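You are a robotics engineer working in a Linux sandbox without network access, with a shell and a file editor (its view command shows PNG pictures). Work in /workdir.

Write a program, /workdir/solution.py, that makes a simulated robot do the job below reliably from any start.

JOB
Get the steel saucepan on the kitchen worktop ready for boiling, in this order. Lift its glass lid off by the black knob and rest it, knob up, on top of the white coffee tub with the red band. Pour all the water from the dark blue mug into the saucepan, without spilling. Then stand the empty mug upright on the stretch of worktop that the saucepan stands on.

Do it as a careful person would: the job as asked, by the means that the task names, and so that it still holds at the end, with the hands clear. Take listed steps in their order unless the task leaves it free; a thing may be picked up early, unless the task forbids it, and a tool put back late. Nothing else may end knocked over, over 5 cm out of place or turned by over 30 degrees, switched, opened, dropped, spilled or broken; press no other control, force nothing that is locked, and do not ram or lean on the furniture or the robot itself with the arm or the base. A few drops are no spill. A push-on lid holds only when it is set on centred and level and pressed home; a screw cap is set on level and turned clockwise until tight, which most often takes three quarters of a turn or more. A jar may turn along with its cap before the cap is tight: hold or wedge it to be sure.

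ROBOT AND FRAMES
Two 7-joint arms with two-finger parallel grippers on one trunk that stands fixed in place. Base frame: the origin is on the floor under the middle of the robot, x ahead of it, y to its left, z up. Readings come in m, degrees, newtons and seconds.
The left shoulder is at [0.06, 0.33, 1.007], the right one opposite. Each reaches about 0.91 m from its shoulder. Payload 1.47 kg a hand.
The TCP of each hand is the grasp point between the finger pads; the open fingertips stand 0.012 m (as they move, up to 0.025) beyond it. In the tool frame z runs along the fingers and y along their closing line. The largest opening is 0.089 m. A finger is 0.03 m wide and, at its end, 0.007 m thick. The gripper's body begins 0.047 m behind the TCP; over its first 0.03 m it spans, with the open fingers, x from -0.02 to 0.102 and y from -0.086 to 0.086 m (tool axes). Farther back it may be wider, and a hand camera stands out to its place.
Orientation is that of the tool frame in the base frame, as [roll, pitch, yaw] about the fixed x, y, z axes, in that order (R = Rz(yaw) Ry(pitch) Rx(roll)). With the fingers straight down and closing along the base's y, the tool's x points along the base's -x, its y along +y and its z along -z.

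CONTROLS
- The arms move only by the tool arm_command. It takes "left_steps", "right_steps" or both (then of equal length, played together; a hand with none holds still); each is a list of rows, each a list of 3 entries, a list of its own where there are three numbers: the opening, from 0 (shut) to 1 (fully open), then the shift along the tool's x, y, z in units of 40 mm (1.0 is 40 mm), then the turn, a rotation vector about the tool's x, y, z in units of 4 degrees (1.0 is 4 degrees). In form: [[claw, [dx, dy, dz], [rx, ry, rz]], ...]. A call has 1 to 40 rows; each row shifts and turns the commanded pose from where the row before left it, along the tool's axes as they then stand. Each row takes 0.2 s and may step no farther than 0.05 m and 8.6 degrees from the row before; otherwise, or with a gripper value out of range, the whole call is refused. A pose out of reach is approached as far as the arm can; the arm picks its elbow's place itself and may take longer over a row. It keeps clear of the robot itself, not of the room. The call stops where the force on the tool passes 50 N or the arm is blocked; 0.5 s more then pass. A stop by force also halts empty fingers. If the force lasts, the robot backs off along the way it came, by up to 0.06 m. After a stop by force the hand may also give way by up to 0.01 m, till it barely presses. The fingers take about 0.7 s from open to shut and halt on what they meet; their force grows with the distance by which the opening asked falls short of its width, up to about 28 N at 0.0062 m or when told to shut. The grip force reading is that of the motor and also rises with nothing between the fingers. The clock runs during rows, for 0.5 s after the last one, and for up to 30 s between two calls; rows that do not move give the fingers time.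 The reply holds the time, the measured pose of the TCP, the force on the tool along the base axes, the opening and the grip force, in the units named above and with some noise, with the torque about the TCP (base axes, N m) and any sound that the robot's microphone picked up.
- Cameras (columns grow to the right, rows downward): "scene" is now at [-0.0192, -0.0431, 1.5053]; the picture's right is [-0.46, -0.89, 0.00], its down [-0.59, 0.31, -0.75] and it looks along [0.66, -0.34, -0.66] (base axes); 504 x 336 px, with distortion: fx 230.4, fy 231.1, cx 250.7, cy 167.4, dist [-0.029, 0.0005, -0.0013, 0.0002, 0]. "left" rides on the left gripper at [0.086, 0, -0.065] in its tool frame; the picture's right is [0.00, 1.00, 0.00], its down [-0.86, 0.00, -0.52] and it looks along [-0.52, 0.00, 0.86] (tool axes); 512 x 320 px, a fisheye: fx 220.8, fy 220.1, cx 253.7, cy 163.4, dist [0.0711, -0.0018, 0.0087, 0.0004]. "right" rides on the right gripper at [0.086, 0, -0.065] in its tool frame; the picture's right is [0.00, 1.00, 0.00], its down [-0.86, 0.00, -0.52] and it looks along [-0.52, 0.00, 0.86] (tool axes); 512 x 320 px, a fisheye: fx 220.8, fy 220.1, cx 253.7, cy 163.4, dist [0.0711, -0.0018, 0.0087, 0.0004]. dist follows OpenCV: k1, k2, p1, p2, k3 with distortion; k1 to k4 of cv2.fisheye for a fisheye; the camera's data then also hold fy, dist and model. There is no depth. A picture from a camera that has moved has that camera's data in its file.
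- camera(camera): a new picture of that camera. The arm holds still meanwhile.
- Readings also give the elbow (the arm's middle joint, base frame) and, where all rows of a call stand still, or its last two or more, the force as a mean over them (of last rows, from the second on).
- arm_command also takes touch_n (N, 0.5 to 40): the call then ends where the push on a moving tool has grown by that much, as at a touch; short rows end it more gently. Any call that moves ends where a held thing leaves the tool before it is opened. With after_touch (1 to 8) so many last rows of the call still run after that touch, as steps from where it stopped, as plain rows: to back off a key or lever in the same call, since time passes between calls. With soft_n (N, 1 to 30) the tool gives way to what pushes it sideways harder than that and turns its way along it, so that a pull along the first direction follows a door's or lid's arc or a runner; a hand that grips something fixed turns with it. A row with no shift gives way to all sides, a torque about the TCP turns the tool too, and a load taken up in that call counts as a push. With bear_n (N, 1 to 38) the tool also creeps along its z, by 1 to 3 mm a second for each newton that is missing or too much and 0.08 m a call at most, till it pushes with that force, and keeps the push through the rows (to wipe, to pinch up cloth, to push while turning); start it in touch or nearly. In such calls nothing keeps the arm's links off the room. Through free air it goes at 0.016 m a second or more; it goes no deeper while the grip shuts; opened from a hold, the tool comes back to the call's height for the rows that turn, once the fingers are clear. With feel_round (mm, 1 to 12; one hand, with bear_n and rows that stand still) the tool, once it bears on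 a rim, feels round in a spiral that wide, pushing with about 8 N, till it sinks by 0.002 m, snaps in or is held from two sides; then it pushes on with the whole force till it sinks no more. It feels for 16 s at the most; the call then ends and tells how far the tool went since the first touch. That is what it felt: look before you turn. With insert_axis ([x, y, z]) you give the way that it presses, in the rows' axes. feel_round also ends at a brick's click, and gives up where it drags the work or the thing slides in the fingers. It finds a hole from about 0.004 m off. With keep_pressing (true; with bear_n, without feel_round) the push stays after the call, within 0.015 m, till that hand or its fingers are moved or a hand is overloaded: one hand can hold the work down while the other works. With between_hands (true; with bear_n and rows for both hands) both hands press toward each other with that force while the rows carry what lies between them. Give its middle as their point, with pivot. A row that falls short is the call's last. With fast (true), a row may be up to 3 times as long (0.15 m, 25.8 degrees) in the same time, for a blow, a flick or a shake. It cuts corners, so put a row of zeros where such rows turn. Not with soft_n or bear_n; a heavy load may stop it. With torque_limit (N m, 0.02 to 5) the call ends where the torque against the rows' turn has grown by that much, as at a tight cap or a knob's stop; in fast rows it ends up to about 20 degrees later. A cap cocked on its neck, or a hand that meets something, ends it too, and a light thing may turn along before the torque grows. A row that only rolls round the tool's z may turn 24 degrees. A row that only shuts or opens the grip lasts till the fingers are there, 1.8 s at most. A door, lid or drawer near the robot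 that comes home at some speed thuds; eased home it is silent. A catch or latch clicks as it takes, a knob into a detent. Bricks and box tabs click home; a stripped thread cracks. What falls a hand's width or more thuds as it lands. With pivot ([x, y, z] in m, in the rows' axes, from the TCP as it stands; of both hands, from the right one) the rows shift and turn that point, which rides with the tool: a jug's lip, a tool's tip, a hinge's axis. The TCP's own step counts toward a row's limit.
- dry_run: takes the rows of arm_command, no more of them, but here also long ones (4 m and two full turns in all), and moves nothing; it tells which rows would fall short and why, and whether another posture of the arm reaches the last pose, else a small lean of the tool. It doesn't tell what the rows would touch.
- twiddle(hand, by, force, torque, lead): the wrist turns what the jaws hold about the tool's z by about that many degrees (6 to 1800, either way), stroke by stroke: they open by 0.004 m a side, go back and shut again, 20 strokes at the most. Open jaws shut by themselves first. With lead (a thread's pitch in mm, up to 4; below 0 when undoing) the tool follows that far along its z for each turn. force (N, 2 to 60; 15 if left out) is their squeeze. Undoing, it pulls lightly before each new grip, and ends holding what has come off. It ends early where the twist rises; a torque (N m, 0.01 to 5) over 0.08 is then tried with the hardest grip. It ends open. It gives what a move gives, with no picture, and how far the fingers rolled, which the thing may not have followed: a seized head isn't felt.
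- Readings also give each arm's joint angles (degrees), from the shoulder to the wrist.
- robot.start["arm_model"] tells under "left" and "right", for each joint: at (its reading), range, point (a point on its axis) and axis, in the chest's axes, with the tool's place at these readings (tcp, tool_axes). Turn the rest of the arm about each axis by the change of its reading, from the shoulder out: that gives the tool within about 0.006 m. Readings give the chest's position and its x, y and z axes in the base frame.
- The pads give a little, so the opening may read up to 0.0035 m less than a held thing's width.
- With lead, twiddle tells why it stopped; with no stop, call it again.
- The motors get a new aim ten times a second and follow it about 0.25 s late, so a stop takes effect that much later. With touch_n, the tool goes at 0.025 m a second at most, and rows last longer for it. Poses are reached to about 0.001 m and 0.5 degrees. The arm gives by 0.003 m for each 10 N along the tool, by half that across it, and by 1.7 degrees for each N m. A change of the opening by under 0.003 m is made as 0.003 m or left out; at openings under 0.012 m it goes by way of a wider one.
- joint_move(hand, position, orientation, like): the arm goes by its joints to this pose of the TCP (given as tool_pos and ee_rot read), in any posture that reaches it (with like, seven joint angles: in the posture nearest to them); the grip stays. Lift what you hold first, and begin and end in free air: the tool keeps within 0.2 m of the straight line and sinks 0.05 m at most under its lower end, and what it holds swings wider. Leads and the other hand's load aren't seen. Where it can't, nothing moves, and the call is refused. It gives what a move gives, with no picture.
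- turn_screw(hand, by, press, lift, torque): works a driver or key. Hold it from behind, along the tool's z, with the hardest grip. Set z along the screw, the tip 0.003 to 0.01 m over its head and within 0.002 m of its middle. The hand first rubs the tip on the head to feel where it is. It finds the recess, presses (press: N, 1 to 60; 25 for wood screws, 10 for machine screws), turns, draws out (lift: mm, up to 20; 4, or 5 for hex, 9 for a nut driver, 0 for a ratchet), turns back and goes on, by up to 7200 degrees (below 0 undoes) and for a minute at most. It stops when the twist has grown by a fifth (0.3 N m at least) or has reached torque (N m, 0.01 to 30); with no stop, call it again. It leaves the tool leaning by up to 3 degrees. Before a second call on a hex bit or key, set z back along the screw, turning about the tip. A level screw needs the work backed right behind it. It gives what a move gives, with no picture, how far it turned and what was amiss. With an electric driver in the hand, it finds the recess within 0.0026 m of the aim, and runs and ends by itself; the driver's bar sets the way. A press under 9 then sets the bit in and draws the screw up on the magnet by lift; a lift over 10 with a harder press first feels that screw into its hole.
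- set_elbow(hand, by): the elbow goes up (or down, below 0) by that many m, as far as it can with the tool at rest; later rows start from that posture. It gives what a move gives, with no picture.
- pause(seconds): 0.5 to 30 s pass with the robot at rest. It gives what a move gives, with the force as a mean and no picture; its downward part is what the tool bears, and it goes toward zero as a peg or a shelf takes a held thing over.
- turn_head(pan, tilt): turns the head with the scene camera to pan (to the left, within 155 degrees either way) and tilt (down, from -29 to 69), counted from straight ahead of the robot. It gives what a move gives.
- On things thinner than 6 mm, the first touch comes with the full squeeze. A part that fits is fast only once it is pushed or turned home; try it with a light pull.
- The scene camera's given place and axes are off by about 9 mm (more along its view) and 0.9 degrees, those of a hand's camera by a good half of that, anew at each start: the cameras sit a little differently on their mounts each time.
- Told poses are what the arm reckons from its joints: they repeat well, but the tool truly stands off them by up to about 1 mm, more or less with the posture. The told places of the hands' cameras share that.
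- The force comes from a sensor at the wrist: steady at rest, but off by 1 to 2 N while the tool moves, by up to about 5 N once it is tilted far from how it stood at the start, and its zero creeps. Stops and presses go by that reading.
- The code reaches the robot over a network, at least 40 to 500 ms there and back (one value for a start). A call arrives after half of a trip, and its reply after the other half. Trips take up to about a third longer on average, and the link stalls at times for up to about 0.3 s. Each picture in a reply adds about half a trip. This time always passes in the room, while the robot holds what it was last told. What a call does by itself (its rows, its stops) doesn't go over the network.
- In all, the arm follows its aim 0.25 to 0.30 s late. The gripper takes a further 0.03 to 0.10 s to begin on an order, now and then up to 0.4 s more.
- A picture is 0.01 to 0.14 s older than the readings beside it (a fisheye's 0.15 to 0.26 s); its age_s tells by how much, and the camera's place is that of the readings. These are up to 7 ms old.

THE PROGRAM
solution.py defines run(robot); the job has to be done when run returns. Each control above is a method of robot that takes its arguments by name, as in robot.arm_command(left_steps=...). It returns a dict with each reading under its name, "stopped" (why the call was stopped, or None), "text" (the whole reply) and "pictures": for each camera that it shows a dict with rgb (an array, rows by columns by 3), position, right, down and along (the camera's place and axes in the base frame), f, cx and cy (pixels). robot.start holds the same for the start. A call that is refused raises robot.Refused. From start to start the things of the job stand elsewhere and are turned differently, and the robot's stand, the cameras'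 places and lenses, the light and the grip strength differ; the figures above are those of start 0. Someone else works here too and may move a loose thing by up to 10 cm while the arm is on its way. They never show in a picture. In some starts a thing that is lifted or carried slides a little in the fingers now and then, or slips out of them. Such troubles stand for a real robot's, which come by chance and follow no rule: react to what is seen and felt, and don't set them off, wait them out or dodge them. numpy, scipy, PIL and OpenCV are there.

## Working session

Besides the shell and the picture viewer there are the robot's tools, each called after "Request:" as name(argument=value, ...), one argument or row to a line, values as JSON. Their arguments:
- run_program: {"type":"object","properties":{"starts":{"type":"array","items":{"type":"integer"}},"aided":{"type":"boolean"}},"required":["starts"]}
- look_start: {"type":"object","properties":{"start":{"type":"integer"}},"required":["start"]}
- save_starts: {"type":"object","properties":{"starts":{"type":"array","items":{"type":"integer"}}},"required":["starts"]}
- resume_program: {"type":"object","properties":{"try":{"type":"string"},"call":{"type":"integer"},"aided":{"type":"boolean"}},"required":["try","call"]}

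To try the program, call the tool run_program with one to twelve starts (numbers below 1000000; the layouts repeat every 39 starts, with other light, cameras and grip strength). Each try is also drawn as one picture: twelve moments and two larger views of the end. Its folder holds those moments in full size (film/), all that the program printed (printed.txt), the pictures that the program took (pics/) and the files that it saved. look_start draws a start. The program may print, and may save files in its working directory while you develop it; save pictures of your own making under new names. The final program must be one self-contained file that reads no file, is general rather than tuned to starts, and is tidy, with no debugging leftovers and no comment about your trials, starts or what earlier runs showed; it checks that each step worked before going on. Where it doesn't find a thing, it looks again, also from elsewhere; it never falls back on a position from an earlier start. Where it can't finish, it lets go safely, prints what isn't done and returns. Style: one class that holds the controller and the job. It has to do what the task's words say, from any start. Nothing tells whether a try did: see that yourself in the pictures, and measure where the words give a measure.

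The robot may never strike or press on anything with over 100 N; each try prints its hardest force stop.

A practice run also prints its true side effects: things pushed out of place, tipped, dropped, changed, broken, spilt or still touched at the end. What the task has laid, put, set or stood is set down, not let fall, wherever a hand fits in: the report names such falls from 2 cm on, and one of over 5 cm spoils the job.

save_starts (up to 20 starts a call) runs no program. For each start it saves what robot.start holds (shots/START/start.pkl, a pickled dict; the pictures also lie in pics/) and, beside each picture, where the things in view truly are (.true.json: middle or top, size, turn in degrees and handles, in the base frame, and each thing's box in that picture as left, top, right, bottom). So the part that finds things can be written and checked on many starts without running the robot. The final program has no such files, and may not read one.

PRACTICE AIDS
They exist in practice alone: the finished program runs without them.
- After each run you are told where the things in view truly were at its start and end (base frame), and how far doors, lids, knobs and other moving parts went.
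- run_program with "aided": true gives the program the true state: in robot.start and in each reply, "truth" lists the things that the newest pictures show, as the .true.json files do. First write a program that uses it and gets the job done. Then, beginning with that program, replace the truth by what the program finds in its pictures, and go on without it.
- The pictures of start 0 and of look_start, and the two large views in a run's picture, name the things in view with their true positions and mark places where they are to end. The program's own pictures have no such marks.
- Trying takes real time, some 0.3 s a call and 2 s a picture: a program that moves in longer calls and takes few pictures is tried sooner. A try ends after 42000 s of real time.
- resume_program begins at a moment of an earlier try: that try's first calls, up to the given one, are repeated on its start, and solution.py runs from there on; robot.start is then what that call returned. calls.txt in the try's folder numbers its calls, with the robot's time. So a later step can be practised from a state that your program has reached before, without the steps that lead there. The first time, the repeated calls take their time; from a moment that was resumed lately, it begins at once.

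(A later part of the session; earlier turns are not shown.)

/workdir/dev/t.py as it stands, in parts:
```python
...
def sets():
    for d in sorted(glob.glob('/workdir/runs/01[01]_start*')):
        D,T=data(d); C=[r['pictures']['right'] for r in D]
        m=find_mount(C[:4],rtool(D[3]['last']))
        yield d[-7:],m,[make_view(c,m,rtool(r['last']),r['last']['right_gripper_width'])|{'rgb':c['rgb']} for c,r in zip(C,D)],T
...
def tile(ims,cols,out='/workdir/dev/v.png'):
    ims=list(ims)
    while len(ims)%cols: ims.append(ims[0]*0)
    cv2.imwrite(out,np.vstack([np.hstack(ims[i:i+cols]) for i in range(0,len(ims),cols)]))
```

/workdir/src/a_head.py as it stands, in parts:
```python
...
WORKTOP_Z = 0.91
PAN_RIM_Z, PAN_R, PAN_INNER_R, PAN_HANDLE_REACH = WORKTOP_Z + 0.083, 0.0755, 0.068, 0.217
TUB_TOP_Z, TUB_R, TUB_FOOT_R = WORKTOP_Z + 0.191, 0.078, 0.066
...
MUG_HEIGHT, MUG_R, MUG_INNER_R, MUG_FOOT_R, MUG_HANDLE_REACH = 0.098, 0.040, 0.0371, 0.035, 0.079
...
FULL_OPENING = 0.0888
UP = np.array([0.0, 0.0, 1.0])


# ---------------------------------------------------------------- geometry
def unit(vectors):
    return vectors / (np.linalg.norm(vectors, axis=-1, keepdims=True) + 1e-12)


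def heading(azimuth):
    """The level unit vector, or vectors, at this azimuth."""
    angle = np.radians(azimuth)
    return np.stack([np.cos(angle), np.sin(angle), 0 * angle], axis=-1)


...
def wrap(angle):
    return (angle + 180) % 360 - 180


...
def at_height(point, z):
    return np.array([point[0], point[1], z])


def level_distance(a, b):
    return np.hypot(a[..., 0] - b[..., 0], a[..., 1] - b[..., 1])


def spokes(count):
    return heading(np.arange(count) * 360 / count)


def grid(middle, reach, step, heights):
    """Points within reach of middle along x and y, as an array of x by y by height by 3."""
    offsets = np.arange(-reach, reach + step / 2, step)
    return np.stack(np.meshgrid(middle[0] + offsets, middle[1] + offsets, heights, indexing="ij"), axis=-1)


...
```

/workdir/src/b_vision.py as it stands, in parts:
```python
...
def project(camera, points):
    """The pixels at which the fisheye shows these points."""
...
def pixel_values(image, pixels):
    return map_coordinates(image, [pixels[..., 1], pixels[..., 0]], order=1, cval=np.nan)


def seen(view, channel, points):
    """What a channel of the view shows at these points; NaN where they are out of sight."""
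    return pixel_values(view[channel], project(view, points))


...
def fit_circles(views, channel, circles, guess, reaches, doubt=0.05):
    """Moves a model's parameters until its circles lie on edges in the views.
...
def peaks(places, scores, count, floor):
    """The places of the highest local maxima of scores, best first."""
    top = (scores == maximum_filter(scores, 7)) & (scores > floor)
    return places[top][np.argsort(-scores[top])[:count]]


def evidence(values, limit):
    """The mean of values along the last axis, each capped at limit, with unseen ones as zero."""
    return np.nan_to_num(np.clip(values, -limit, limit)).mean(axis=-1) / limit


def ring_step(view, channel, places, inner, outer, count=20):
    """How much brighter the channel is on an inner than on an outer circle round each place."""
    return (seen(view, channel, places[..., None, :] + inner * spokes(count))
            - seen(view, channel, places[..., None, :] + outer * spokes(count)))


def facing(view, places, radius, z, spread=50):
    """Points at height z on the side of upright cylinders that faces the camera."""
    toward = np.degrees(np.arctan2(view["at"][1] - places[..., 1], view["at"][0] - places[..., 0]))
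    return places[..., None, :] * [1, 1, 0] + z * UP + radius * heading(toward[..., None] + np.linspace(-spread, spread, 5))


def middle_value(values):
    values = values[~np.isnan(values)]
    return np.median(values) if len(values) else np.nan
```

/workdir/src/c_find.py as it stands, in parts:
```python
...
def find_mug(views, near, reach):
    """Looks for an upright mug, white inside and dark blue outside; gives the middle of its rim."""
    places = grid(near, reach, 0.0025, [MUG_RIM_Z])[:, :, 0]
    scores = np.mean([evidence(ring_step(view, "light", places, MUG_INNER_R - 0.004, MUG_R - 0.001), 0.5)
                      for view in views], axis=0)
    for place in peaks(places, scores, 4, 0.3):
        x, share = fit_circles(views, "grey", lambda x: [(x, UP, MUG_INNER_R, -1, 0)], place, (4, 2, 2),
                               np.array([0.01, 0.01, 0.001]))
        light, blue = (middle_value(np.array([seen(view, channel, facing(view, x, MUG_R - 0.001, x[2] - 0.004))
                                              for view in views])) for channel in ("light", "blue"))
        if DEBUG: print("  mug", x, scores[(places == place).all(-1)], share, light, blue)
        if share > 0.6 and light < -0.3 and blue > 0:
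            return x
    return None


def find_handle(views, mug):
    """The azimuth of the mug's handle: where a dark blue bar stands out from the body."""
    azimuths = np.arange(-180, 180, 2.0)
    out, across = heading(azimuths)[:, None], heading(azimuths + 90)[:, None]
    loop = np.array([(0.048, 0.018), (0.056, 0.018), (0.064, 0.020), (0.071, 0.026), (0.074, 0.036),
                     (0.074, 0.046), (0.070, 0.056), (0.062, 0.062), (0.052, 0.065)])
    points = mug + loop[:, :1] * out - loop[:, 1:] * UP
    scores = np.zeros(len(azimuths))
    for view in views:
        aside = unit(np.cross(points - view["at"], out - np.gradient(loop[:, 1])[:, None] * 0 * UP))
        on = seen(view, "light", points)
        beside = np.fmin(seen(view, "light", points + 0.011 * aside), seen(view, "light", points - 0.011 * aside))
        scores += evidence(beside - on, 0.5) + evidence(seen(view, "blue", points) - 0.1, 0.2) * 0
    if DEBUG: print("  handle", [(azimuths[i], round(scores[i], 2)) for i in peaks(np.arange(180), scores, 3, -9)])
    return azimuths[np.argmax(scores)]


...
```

View /workdir/dev/v.png

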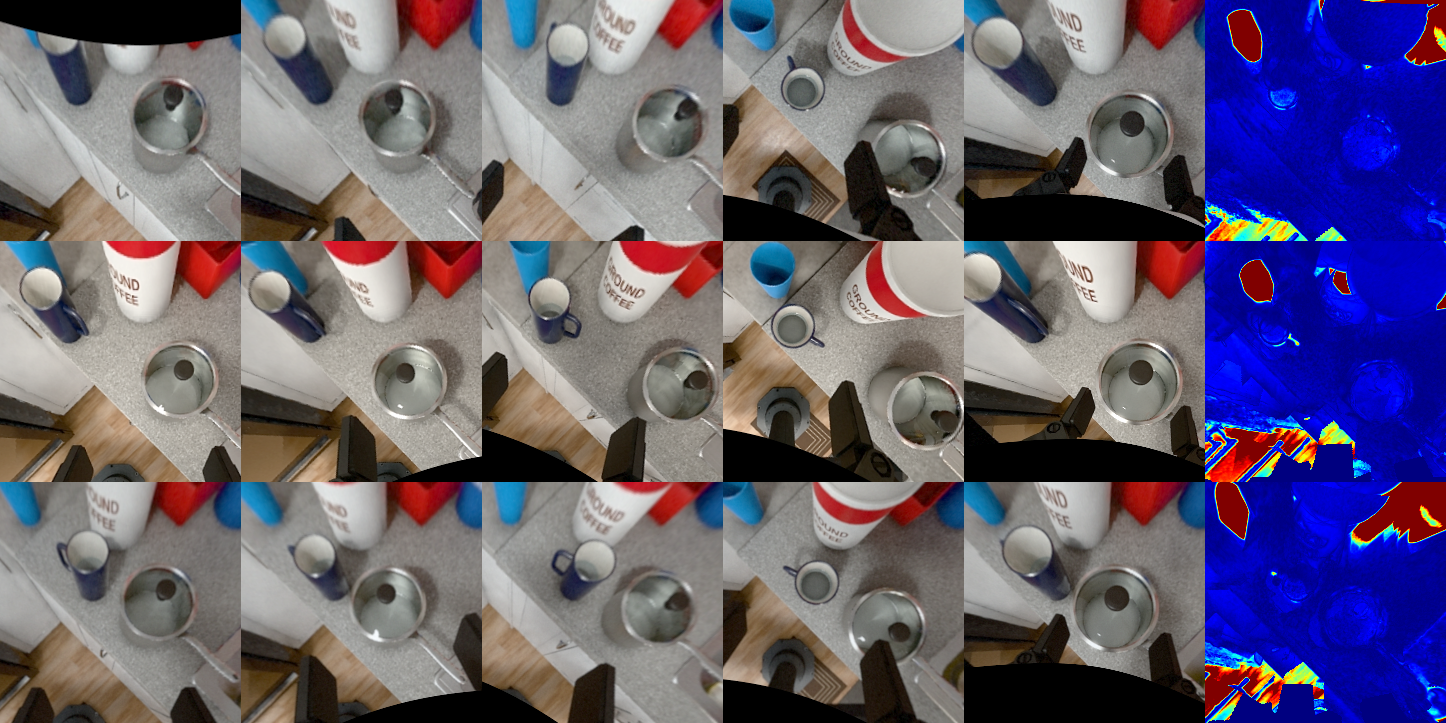

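```bash
cd /workdir/src; python - <<'EOF'
s=open('c_find.py').read()
i=s.index('def find_handle')
s=s[:i]+'''def find_pan(views, near, reach):
    """Looks for the two edges of the open pan's steel rim; gives its middle."""
    places = grid(near, reach, 0.002, [PAN_RIM_Z])[:, :, 0]
    scores = np.mean([evidence(abs(ring_step(view, "light", places, radius - 0.002, radius + 0.002, 30)), 0.3)
                      for view in views for radius in (PAN_INNER_R, PAN_R)], axis=0)
    fits = [fit_circles(views, "grey", lambda x: [(at_height(x, PAN_RIM_Z), UP, radius, 0, 0) for radius in (PAN_INNER_R, PAN_R)],
                        place[:2], (3, 2, 2)) for place in peaks(places, scores, 3, 0.2)]
    if DEBUG: print("  pan", [(x, round(share, 2)) for x, share in fits], [scores[(places == p).all(-1)] for p in peaks(places, scores, 3, 0.2)])
    x, share = max(fits, key=lambda fit: fit[1], default=(None, 0))
    return at_height(x, PAN_RIM_Z) if share > 0.6 else None


def bar_contrasts(view, middle, spans, half_width):
    """For a handle at each azimuth: how much brighter it is on its two sides than on it.

    spans lists points along the handle as (distance from the axis, depth below middle).
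    """
    out = heading(AZIMUTHS)[:, None]
    points = middle + spans[:, :1] * out - spans[:, 1:] * UP
    aside = half_width * unit(np.cross(points - view["at"], out))
    return np.array([seen(view, "light", points + s * aside) for s in (-1, 1)]) - seen(view, "light", points)


def find_mug_handle(view, mug):
    """The azimuth at which a dark bar stands out from the mug, seen from above; None if there is none."""
    spans = np.column_stack([np.linspace(0.047, 0.072, 8), np.linspace(0.018, 0.026, 8)])
    scores = evidence(bar_contrasts(view, mug, spans, 0.011).min(axis=0), 0.5)
    if DEBUG: print("  handle", [(AZIMUTHS[i], round(scores[i], 2)) for i in peaks(np.arange(180), scores, 3, -9)])
    return AZIMUTHS[np.argmax(scores)] if scores.max() > 0.3 else None


def find_pan_handle(views, pan):
    """The azimuth at which a steel bar stands out from the pan."""
    spans = np.column_stack([np.linspace(0.09, 0.20, 24), np.linspace(0.016, 0.004, 24)])
    scores = 0
    for view in views:
        steps = abs(np.diff([bar_contrasts(view, pan, spans, width) for width in (0.005, 0.009, 0.013)], axis=0))
        scores = scores + evidence(steps.max(axis=0).min(axis=0), 0.3)
    if DEBUG: print("  panhandle", [(AZIMUTHS[i], round(scores[i], 2)) for i in peaks(np.arange(180), scores, 3, -9)])
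    return AZIMUTHS[np.argmax(scores)]


def find_front_edge(view, mug, others):
    """The worktop's edge near the mug, seen from above, as a point on it and the inward direction."""
    depths = np.arange(0.0, 0.25, 0.003)
    inward = heading(AZIMUTHS)[:, None, None]
    along = np.cross(inward, UP) * np.linspace(-0.14, 0.14, 36)[:, None]
    points = at_height(mug, WORKTOP_Z) - depths[:, None, None] * inward + along
    steps = seen(view, "red", points - 0.005 * inward) - seen(view, "red", points + 0.005 * inward)
    scores = evidence(steps, 0.15)
    for thing in others:
        scores[np.sum((thing - points[:, :, 0]) * inward[:, 0], axis=-1) < 0.03] = 0
    i, j = np.unravel_index(np.argmax(scores), scores.shape)
    if DEBUG: print("  edge", AZIMUTHS[i], depths[j], scores[i, j], np.sort(scores[abs(wrap(AZIMUTHS - AZIMUTHS[i])) > 15].ravel())[-1])
    return (points[i, j].mean(axis=0), inward[i, 0, 0]) if scores[i, j] > 0.2 else None


def find_clutter(views, near):
    """Points above the worktop that look strongly coloured in every view: other things that stand there."""
    places = grid(near, 0.3, 0.008, WORKTOP_Z + np.array([0.03, 0.06, 0.085, 0.105])).reshape(-1, 3)
    colours = np.array([seen(view, "colour", places) for view in views])
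    return places[(np.sum(colours > 0.75, axis=0) >= 3) & ~np.any(colours <= 0.75, axis=0)]


DEBUG = True
'''
s=s.replace("light, blue = (middle_value(np.array([seen(view, channel, facing(view, x, MUG_R - 0.001, x[2] - 0.004))\n                                              for view in views])) for channel in (\"light\", \"blue\"))","light, blue = (middle_value(np.array([seen(view, channel, facing(view, x, MUG_R - 0.001, x[2] - 0.004))\n                                              for view in views])) for channel in (\"light\", \"blue\"))")
open('c_find.py','w').write(s)
s=open('a_head.py').read()
s=s.replace('UP = np.array([0.0, 0.0, 1.0])\n','UP = np.array([0.0, 0.0, 1.0])\nAZIMUTHS = np.arange(-180, 180, 2.0)\n')
open('a_head.py','w').write(s)
EOF
cd ../dev; cat > h4.py <<'EOF'
import t
from t import *
Uk=heading(-135); Vk=heading(-45)
for n,(d,m,V,T) in enumerate(sets()):
    t.DEBUG=False
    g=find_mug(V[4:5],T['mug'],0.03); pan=at_height(T['pan'],PAN_RIM_Z)
    t.DEBUG=True
    h=find_mug_handle(V[4],g); ph=find_pan_handle(V[:4]+V[5:],pan); e=find_front_edge(V[4],g,[pan,T['tub']])
    C=find_clutter(V[:5],g); C=C[(C-e[0])@e[1]>0]; cup=pan-0.400*Uk-0.02*Vk
    near=C[level_distance(C,g)<.16]
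    print(d,wrap(h-T['yaw']),ph,'edge V',((e[0]-pan)@Vk).round(3),'clutter',len(C),len(near),'mindist',level_distance(C,g).min().round(3),'true',(level_distance(cup,g)-.04).round(3))
EOF
python h4.py | sed 's/np.float64//g'
```

```text
  handle [((-110.0), np.float32(1.0)), ((-112.0), np.float32(1.0)), ((-46.0), np.float32(0.11))]
  panhandle [((62.0), np.float32(2.19)), ((32.0), np.float32(1.38)), ((-136.0), np.float32(1.29))]
  edge -46.0 0.066 0.88771707 0.32934988
_start1 0.0 62.0 edge V -0.124 clutter 662 71 mindist 0.125 true 0.147
  handle [((140.0), np.float32(1.0)), ((-32.0), np.float32(0.23)), ((-158.0), np.float32(0.05))]
  panhandle [((70.0), np.float32(1.95)), ((62.0), np.float32(1.84)), ((38.0), np.float32(1.59))]
  edge -44.0 0.10200000000000001 0.93110806 0.34050044
start11 3.0 70.0 edge V -0.122 clutter 1805 5 mindist 0.154 true 0.178
  handle [((22.0), np.float32(1.0)), ((-44.0), np.float32(0.18)), ((-116.0), np.float32(0.07))]
  panhandle [((-136.0), np.float32(1.55)), ((-2.0), np.float32(1.17)), ((34.0), np.float32(1.05))]
  edge -46.0 0.069 0.9071917 0.37880924
start17 0.0 -136.0 edge V -0.12 clutter 830 134 mindist 0.096 true 0.12
  handle [((148.0), np.float32(0.92)), ((-52.0), np.float32(0.2)), ((56.0), np.float32(0.06))]
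  panhandle [((74.0), np.float32(1.96)), ((66.0), np.float32(1.79)), ((56.0), np.float32(1.68))]
  edge -44.0 0.07200000000000001 0.8907536 0.34557676
_start2 2.0 74.0 edge V -0.119 clutter 1352 1 mindist 0.134 true 0.202
  handle [((-2.0), np.float32(0.99)), ((-48.0), np.float32(0.05)), ((124.0), np.float32(0.05))]
  panhandle [((-134.0), np.float32(1.2)), ((60.0), np.float32(1.05)), ((72.0), np.float32(1.03))]
  edge -44.0 0.063 0.87550944 0.30125976
start20 2.0 -134.0 edge V -0.123 clutter 1561 113 mindist 0.103 true 0.138
  handle [((-24.0), np.float32(0.99)), ((120.0), np.float32(0.08)), ((172.0), np.float32(0.06))]
  panhandle [((52.0), np.float32(1.58)), ((-8.0), np.float32(1.39)), ((-134.0), np.float32(1.38))]
  edge -46.0 0.051000000000000004 0.91418034 0.3568554
start22 0.0 52.0 edge V -0.121 clutter 556 21 mindist 0.132 true 0.169
  handle [((-54.0), np.float32(1.0)), ((-52.0), np.float32(1.0)), ((158.0), np.float32(0.14))]
  panhandle [((64.0), np.float32(1.99)), ((56.0), np.float32(1.79)), ((86.0), np.float32(1.75))]
  edge -46.0 0.036000000000000004 0.86163765 0.43191952
start24 -1.0 64.0 edge V -0.123 clutter 870 0 mindist 0.181 true 0.218
  handle [((-120.0), np.float32(1.0)), ((-118.0), np.float32(1.0)), ((6.0), np.float32(0.09))]
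  panhandle [((-134.0), np.float32(1.52)), ((30.0), np.float32(1.34)), ((0.0), np.float32(1.29))]
  edge -44.0 0.051000000000000004 0.8113278 0.4795059
start27 1.0 -134.0 edge V -0.12 clutter 925 280 mindist 0.056 true 0.074
  handle [((-138.0), np.float32(1.0)), ((-12.0), np.float32(0.1)), ((76.0), np.float32(0.07))]
  panhandle [((62.0), np.float32(1.37)), ((-136.0), np.float32(1.36)), ((8.0), np.float32(1.32))]
  edge -44.0 0.057 0.8557918 0.46906886
start29 2.0 62.0 edge V -0.122 clutter 713 213 mindist 0.081 true 0.101
  handle [((-42.0), np.float32(0.96)), ((-4.0), np.float32(0.1)), ((120.0), np.float32(0.1))]
  panhandle [((-134.0), np.float32(1.53)), ((64.0), np.float32(1.11)), ((10.0), np.float32(1.0))]
  edge -46.0 0.03 0.6719495 0.4118852
_start3 1.0 -134.0 edge V -0.126 clutter 1304 89 mindist 0.106 true 0.14
  handle [((162.0), np.float32(1.0)), ((-42.0), np.float32(0.16)), ((-132.0), np.float32(0.11))]
  panhandle [((-136.0), np.float32(1.38)), ((-2.0), np.float32(1.33)), ((30.0), np.float32(1.25))]
  edge -46.0 0.07200000000000001 0.8502885 0.44481117
start31 -3.0 -136.0 edge V -0.118 clutter 907 290 mindist 0.062 true 0.084
  handle [((126.0), np.float32(1.0)), ((-50.0), np.float32(0.09)), ((-118.0), np.float32(0.06))]
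  panhandle [((-134.0), np.float32(1.32)), ((38.0), np.float32(0.92)), ((60.0), np.float32(0.92))]
  edge -44.0 0.111 0.7127022 0.37854254
start36 -2.0 -134.0 edge V -0.12 clutter 1114 223 mindist 0.084 true 0.099
  handle [((62.0), np.float32(1.0)), ((-26.0), np.float32(0.06)), ((-48.0), np.float32(0.05))]
  panhandle [((40.0), np.float32(1.97)), ((64.0), np.float32(1.81)), ((-136.0), np.float32(1.39))]
  edge -44.0 0.08700000000000001 0.9556802 0.42852777
_start6 -1.0 40.0 edge V -0.125 clutter 1254 5 mindist 0.138 true 0.203
```

```bash
cd /workdir/src; python - <<'EOF'
s=open('c_find.py').read()
i=s.index('def bar_contrasts'); j=s.index('def find_front_edge')
s=s[:i]+'''def across_handle(view, middle, spans, offsets):
    """Brightness at offsets across a handle, by offset, azimuth and span (distance out, depth below middle)."""
    out = heading(AZIMUTHS)[:, None]
    points = middle + spans[:, :1] * out - spans[:, 1:] * UP
    aside = unit(np.cross(points - view["at"], out))
    return np.array([seen(view, "light", points + offset * aside) for offset in offsets])


def find_mug_handle(view, mug):
    """The azimuth at which a dark bar stands out from the mug, seen from above; None if there is none."""
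    spans = np.linspace((0.047, 0.018), (0.072, 0.026), 8)
    left, on, right = across_handle(view, mug, spans, (-0.011, 0, 0.011))
    scores = evidence(np.minimum(left, right) - on, 0.7)
    return AZIMUTHS[np.argmax(scores)] if scores.max() > 0.3 else None


def find_pan_handle(views, pan):
    """The azimuth at which a steel bar with two edges stands out from the pan in most views."""
    spans = np.linspace((0.09, 0.016), (0.20, 0.004), 24)
    edges = []
    for view in views:
        light = across_handle(view, pan, spans, np.linspace(-0.014, 0.014, 9))
        steps = abs(np.diff(light, axis=0))
        edges.append(np.where(light.min(axis=0) < -0.8, 0, np.minimum(steps[:4].max(axis=0), steps[4:].max(axis=0))))
    scores = np.median([evidence(edge, 0.2) for edge in edges], axis=0)
    if DEBUG: print("  panhandle", [(AZIMUTHS[i], round(scores[i], 2)) for i in peaks(np.arange(180), scores, 3, -9)])
    return AZIMUTHS[np.argmax(scores)]


'''+s[j:]
i=s.index('def find_clutter'); j=s.index('DEBUG = True')
s=s[:i]+'''def find_clutter(views, near):
    """Points over the worktop that look strongly coloured in every view, as does the worktop under them."""
    places = grid(near, 0.3, 0.006, WORKTOP_Z + np.array([0.003, 0.03, 0.055, 0.08, 0.105]))
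    colours = np.array([seen(view, "colour", places) for view in views])
    filled = (np.sum(colours > 0.75, axis=0) >= 3) & ~np.any(colours <= 0.75, axis=0)
    return places[filled & maximum_filter(filled[:, :, :1], (5, 5, 1))]


'''+s[j:]
open('c_find.py','w').write(s)
EOF
cd ../dev; python h4.py | sed 's/np.float[0-9]*//g' | grep -v '^  edge'
```

```text
  panhandle [((40.0), (0.46)), ((-144.0), (0.34)), ((10.0), (0.32))]
_start1 0.0 40.0 edge V -0.124 clutter 969 70 mindist 0.142 true 0.147
  panhandle [((-138.0), (0.81)), ((-176.0), (0.36)), ((92.0), (0.36))]
start11 3.0 -138.0 edge V -0.122 clutter 2834 0 mindist 0.174 true 0.178
  panhandle [((-138.0), (0.92)), ((32.0), (0.37)), ((176.0), (0.29))]
start17 0.0 -138.0 edge V -0.12 clutter 381 0 mindist 0.198 true 0.12
  panhandle [((42.0), (0.41)), ((14.0), (0.35)), ((54.0), (0.34))]
_start2 2.0 42.0 edge V -0.119 clutter 2262 0 mindist 0.196 true 0.202
  panhandle [((-136.0), (0.85)), ((40.0), (0.32)), ((-48.0), (0.29))]
start20 2.0 -136.0 edge V -0.123 clutter 1919 38 mindist 0.15 true 0.138
  panhandle [((-136.0), (0.68)), ((36.0), (0.4)), ((58.0), (0.35))]
start22 0.0 -136.0 edge V -0.121 clutter 873 0 mindist 0.172 true 0.169
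  panhandle [((44.0), (0.46)), ((70.0), (0.4)), ((102.0), (0.35))]
start24 1.0 44.0 edge V -0.123 clutter 1290 0 mindist 0.217 true 0.218
  panhandle [((-134.0), (0.63)), ((36.0), (0.51)), ((28.0), (0.44))]
start27 1.0 -134.0 edge V -0.12 clutter 522 155 mindist 0.12 true 0.074
  panhandle [((-138.0), (0.59)), ((52.0), (0.4)), ((18.0), (0.35))]
start29 2.0 -138.0 edge V -0.122 clutter 440 32 mindist 0.154 true 0.101
  panhandle [((-134.0), (0.55)), ((108.0), (0.35)), ((40.0), (0.35))]
_start3 1.0 -134.0 edge V -0.126 clutter 1569 104 mindist 0.139 true 0.14
  panhandle [((-138.0), (0.83)), ((34.0), (0.5)), ((-50.0), (0.32))]
start31 1.0 -138.0 edge V -0.118 clutter 400 0 mindist 0.166 true 0.084
  panhandle [((-136.0), (0.66)), ((110.0), (0.3)), ((98.0), (0.29))]
start36 -2.0 -136.0 edge V -0.12 clutter 875 67 mindist 0.14 true 0.099
  panhandle [((-138.0), (0.65)), ((38.0), (0.52)), ((54.0), (0.34))]
_start6 -1.0 -138.0 edge V -0.125 clutter 2092 0 mindist 0.195 true 0.203
```

```bash
cd /workdir/src; python - <<'EOF'
s=open('c_find.py').read()
i=s.index('def find_pan_handle'); j=s.index('def find_front_edge')
s=s[:i]+'''def find_pan_handle(views, pan, others):
    """The azimuth at which a steel bar stands out from the pan, clear of others; None if it is unsure."""
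    spans = np.linspace((0.09, 0.016), (0.20, 0.004), 24)
    edges = []
    for view in views:
        light = across_handle(view, pan, spans, np.linspace(-0.014, 0.014, 9))
        steps = abs(np.diff(light, axis=0))
        edges.append(np.where(light.min(axis=0) < -0.8, 0, np.minimum(steps[:4].max(axis=0), steps[4:].max(axis=0))))
    scores = np.median([evidence(edge, 0.2) for edge in edges], axis=0)
    for thing in others:
        scores[level_distance(pan + spans[:, :1, None] * heading(AZIMUTHS), thing).min(axis=0) < 0.08] = 0
    if DEBUG: print("  panhandle", [(AZIMUTHS[i], round(scores[i], 2)) for i in peaks(np.arange(180), scores, 3, -9)])
    return AZIMUTHS[np.argmax(scores)] if scores.max() > 0.55 else None


'''+s[j:]
i=s.index('def find_clutter'); j=s.index('DEBUG = True')
s=s[:i]+'''def find_clutter(sightings, near):
    """Points over the worktop that look strongly coloured in every view, as does the worktop under them.

    sightings pairs each view with where the mug then stood, since it hides what lies behind it.
    """
    places = grid(near, 0.27, 0.006, WORKTOP_Z + np.array([0.003, 0.03, 0.055, 0.08, 0.105]))
    colours = []
    for view, mug in sightings:
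        outline = project(view, np.vstack([mug + 0.046 * spokes(16) - depth * UP for depth in (0, MUG_HEIGHT)]))
        image = cv2.fillConvexPoly(view["colour"].copy(), cv2.convexHull(outline.astype(np.int32)), np.nan)
        colours.append(pixel_values(image, project(view, places)))
    colours = np.array(colours)
    filled = (np.sum(colours > 0.75, axis=0) >= 2) & ~np.any(colours <= 0.3, axis=0)
    return places[filled & maximum_filter(filled[:, :, :1], (5, 5, 1))]


'''+s[j:]
open('c_find.py','w').write(s)
EOF
cd ../dev; sed -i 's/V\[5:\],pan)/V[5:],pan,[g,T["tub"]])/; s/find_clutter(V\[:5\],g)/find_clutter([(v,g) for v in V[:5]],g)/' h4.py; python h4.py | sed 's/np.float[0-9]*//g' | grep -v '^  edge'
```

```text
  panhandle [((34.0), (0.46)), ((-144.0), (0.34)), ((102.0), (0.3))]
_start1 0.0 None edge V -0.124 clutter 1032 84 mindist 0.138 true 0.147
  panhandle [((-138.0), (0.81)), ((-176.0), (0.36)), ((92.0), (0.36))]
start11 3.0 -138.0 edge V -0.122 clutter 2329 0 mindist 0.17 true 0.178
  panhandle [((-138.0), (0.92)), ((32.0), (0.37)), ((176.0), (0.29))]
start17 0.0 -138.0 edge V -0.12 clutter 1013 275 mindist 0.118 true 0.12
  panhandle [((100.0), (0.32)), ((-36.0), (0.3)), ((-20.0), (0.28))]
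_start2 2.0 None edge V -0.119 clutter 2001 0 mindist 0.192 true 0.202
  panhandle [((-136.0), (0.85)), ((40.0), (0.32)), ((-48.0), (0.29))]
start20 2.0 -136.0 edge V -0.123 clutter 1638 175 mindist 0.13 true 0.138
  panhandle [((-136.0), (0.68)), ((36.0), (0.4)), ((-68.0), (0.33))]
start22 0.0 -136.0 edge V -0.121 clutter 970 0 mindist 0.167 true 0.169
  panhandle [((44.0), (0.46)), ((104.0), (0.33)), ((-30.0), (0.33))]
start24 1.0 None edge V -0.123 clutter 1082 0 mindist 0.215 true 0.218
  panhandle [((-134.0), (0.63)), ((36.0), (0.51)), ((-70.0), (0.37))]
start27 1.0 -134.0 edge V -0.12 clutter 864 571 mindist 0.078 true 0.074
  panhandle [((-138.0), (0.59)), ((50.0), (0.34)), ((110.0), (0.33))]
start29 2.0 -138.0 edge V -0.122 clutter 945 454 mindist 0.099 true 0.101
  panhandle [((-134.0), (0.55)), ((108.0), (0.35)), ((40.0), (0.35))]
_start3 1.0 -134.0 edge V -0.126 clutter 1182 110 mindist 0.139 true 0.14
  panhandle [((-138.0), (0.83)), ((34.0), (0.5)), ((-50.0), (0.32))]
start31 1.0 -138.0 edge V -0.118 clutter 945 497 mindist 0.081 true 0.084
  panhandle [((-136.0), (0.66)), ((110.0), (0.3)), ((98.0), (0.29))]
start36 -2.0 -136.0 edge V -0.12 clutter 1170 513 mindist 0.057 true 0.099
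  panhandle [((-138.0), (0.65)), ((110.0), (0.27)), ((92.0), (0.24))]
_start6 -1.0 -138.0 edge V -0.125 clutter 1864 0 mindist 0.191 true 0.203
```

```bash
cd /workdir/src; python - <<'EOF'
s=open('c_find.py').read()
i=s.index('def across_handle'); j=s.index('def find_front_edge')
s=s[:i]+'''def find_handle(view, mug):
    """The azimuth at which a dark bar stands out from the mug, seen from above; None if there is none."""
    spans = np.linspace((0.047, 0.018), (0.072, 0.026), 8)
    out = heading(AZIMUTHS)[:, None]
    points = mug + spans[:, :1] * out - spans[:, 1:] * UP
    aside = 0.011 * unit(np.cross(points - view["at"], out))
    left, on, right = (seen(view, "light", points + s * aside) for s in (-1, 0, 1))
    scores = evidence(np.minimum(left, right) - on, 0.7)
    return AZIMUTHS[np.argmax(scores)] if scores.max() > 0.3 else None


'''+s[j:]
open('c_find.py','w').write(s)
s=open('a_head.py').read()
s=s.replace('PAN_RIM_Z, PAN_R, PAN_INNER_R, PAN_HANDLE_REACH = WORKTOP_Z + 0.083, 0.0755, 0.068, 0.217','PAN_RIM_Z, PAN_R, PAN_INNER_R = WORKTOP_Z + 0.083, 0.0755, 0.068')
open('a_head.py','w').write(s)
EOF
cd ../dev; cat > h4.py <<'EOF'
import t
from t import *
ims=[]; t.DEBUG=False
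for n,(d,m,V,T) in enumerate(sets()):
    g=find_mug(V[4:5],T['mug'],0.03); pan=at_height(T['pan'],PAN_RIM_Z)
    e=find_front_edge(V[4],g,[pan,T['tub']])
    C=find_clutter([(v,g) for v in V[:5]],g); C=C[(C-e[0])@e[1]>0]
    im=np.zeros((300,300,3),np.uint8); f=lambda p:(int(150-(p[1]-g[1])*500),int(150-(p[0]-g[0])*500))
    for p in C[np.argsort(C[:,2])]: cv2.circle(im,f(p),1,(255,int((p[2]-.91)*2400),0),-1)
    for p,r in((g,.04),(pan,.0755),(T['tub'],.078),(pan+[.269,.297,0],.04)): cv2.circle(im,f(p),int(r*500),(0,0,255))
    cv2.line(im,f(g),f(g+.079*heading(T['yaw'])),(0,255,255),2); a=np.cross(e[1],UP); cv2.line(im,f(e[0]-a),f(e[0]+a),(0,255,0)); cv2.putText(im,d,(3,290),0,.5,(255,255,255)); ims.append(im)
tile(ims,5)
EOF
python h4.py
```

```text
(no output)
```

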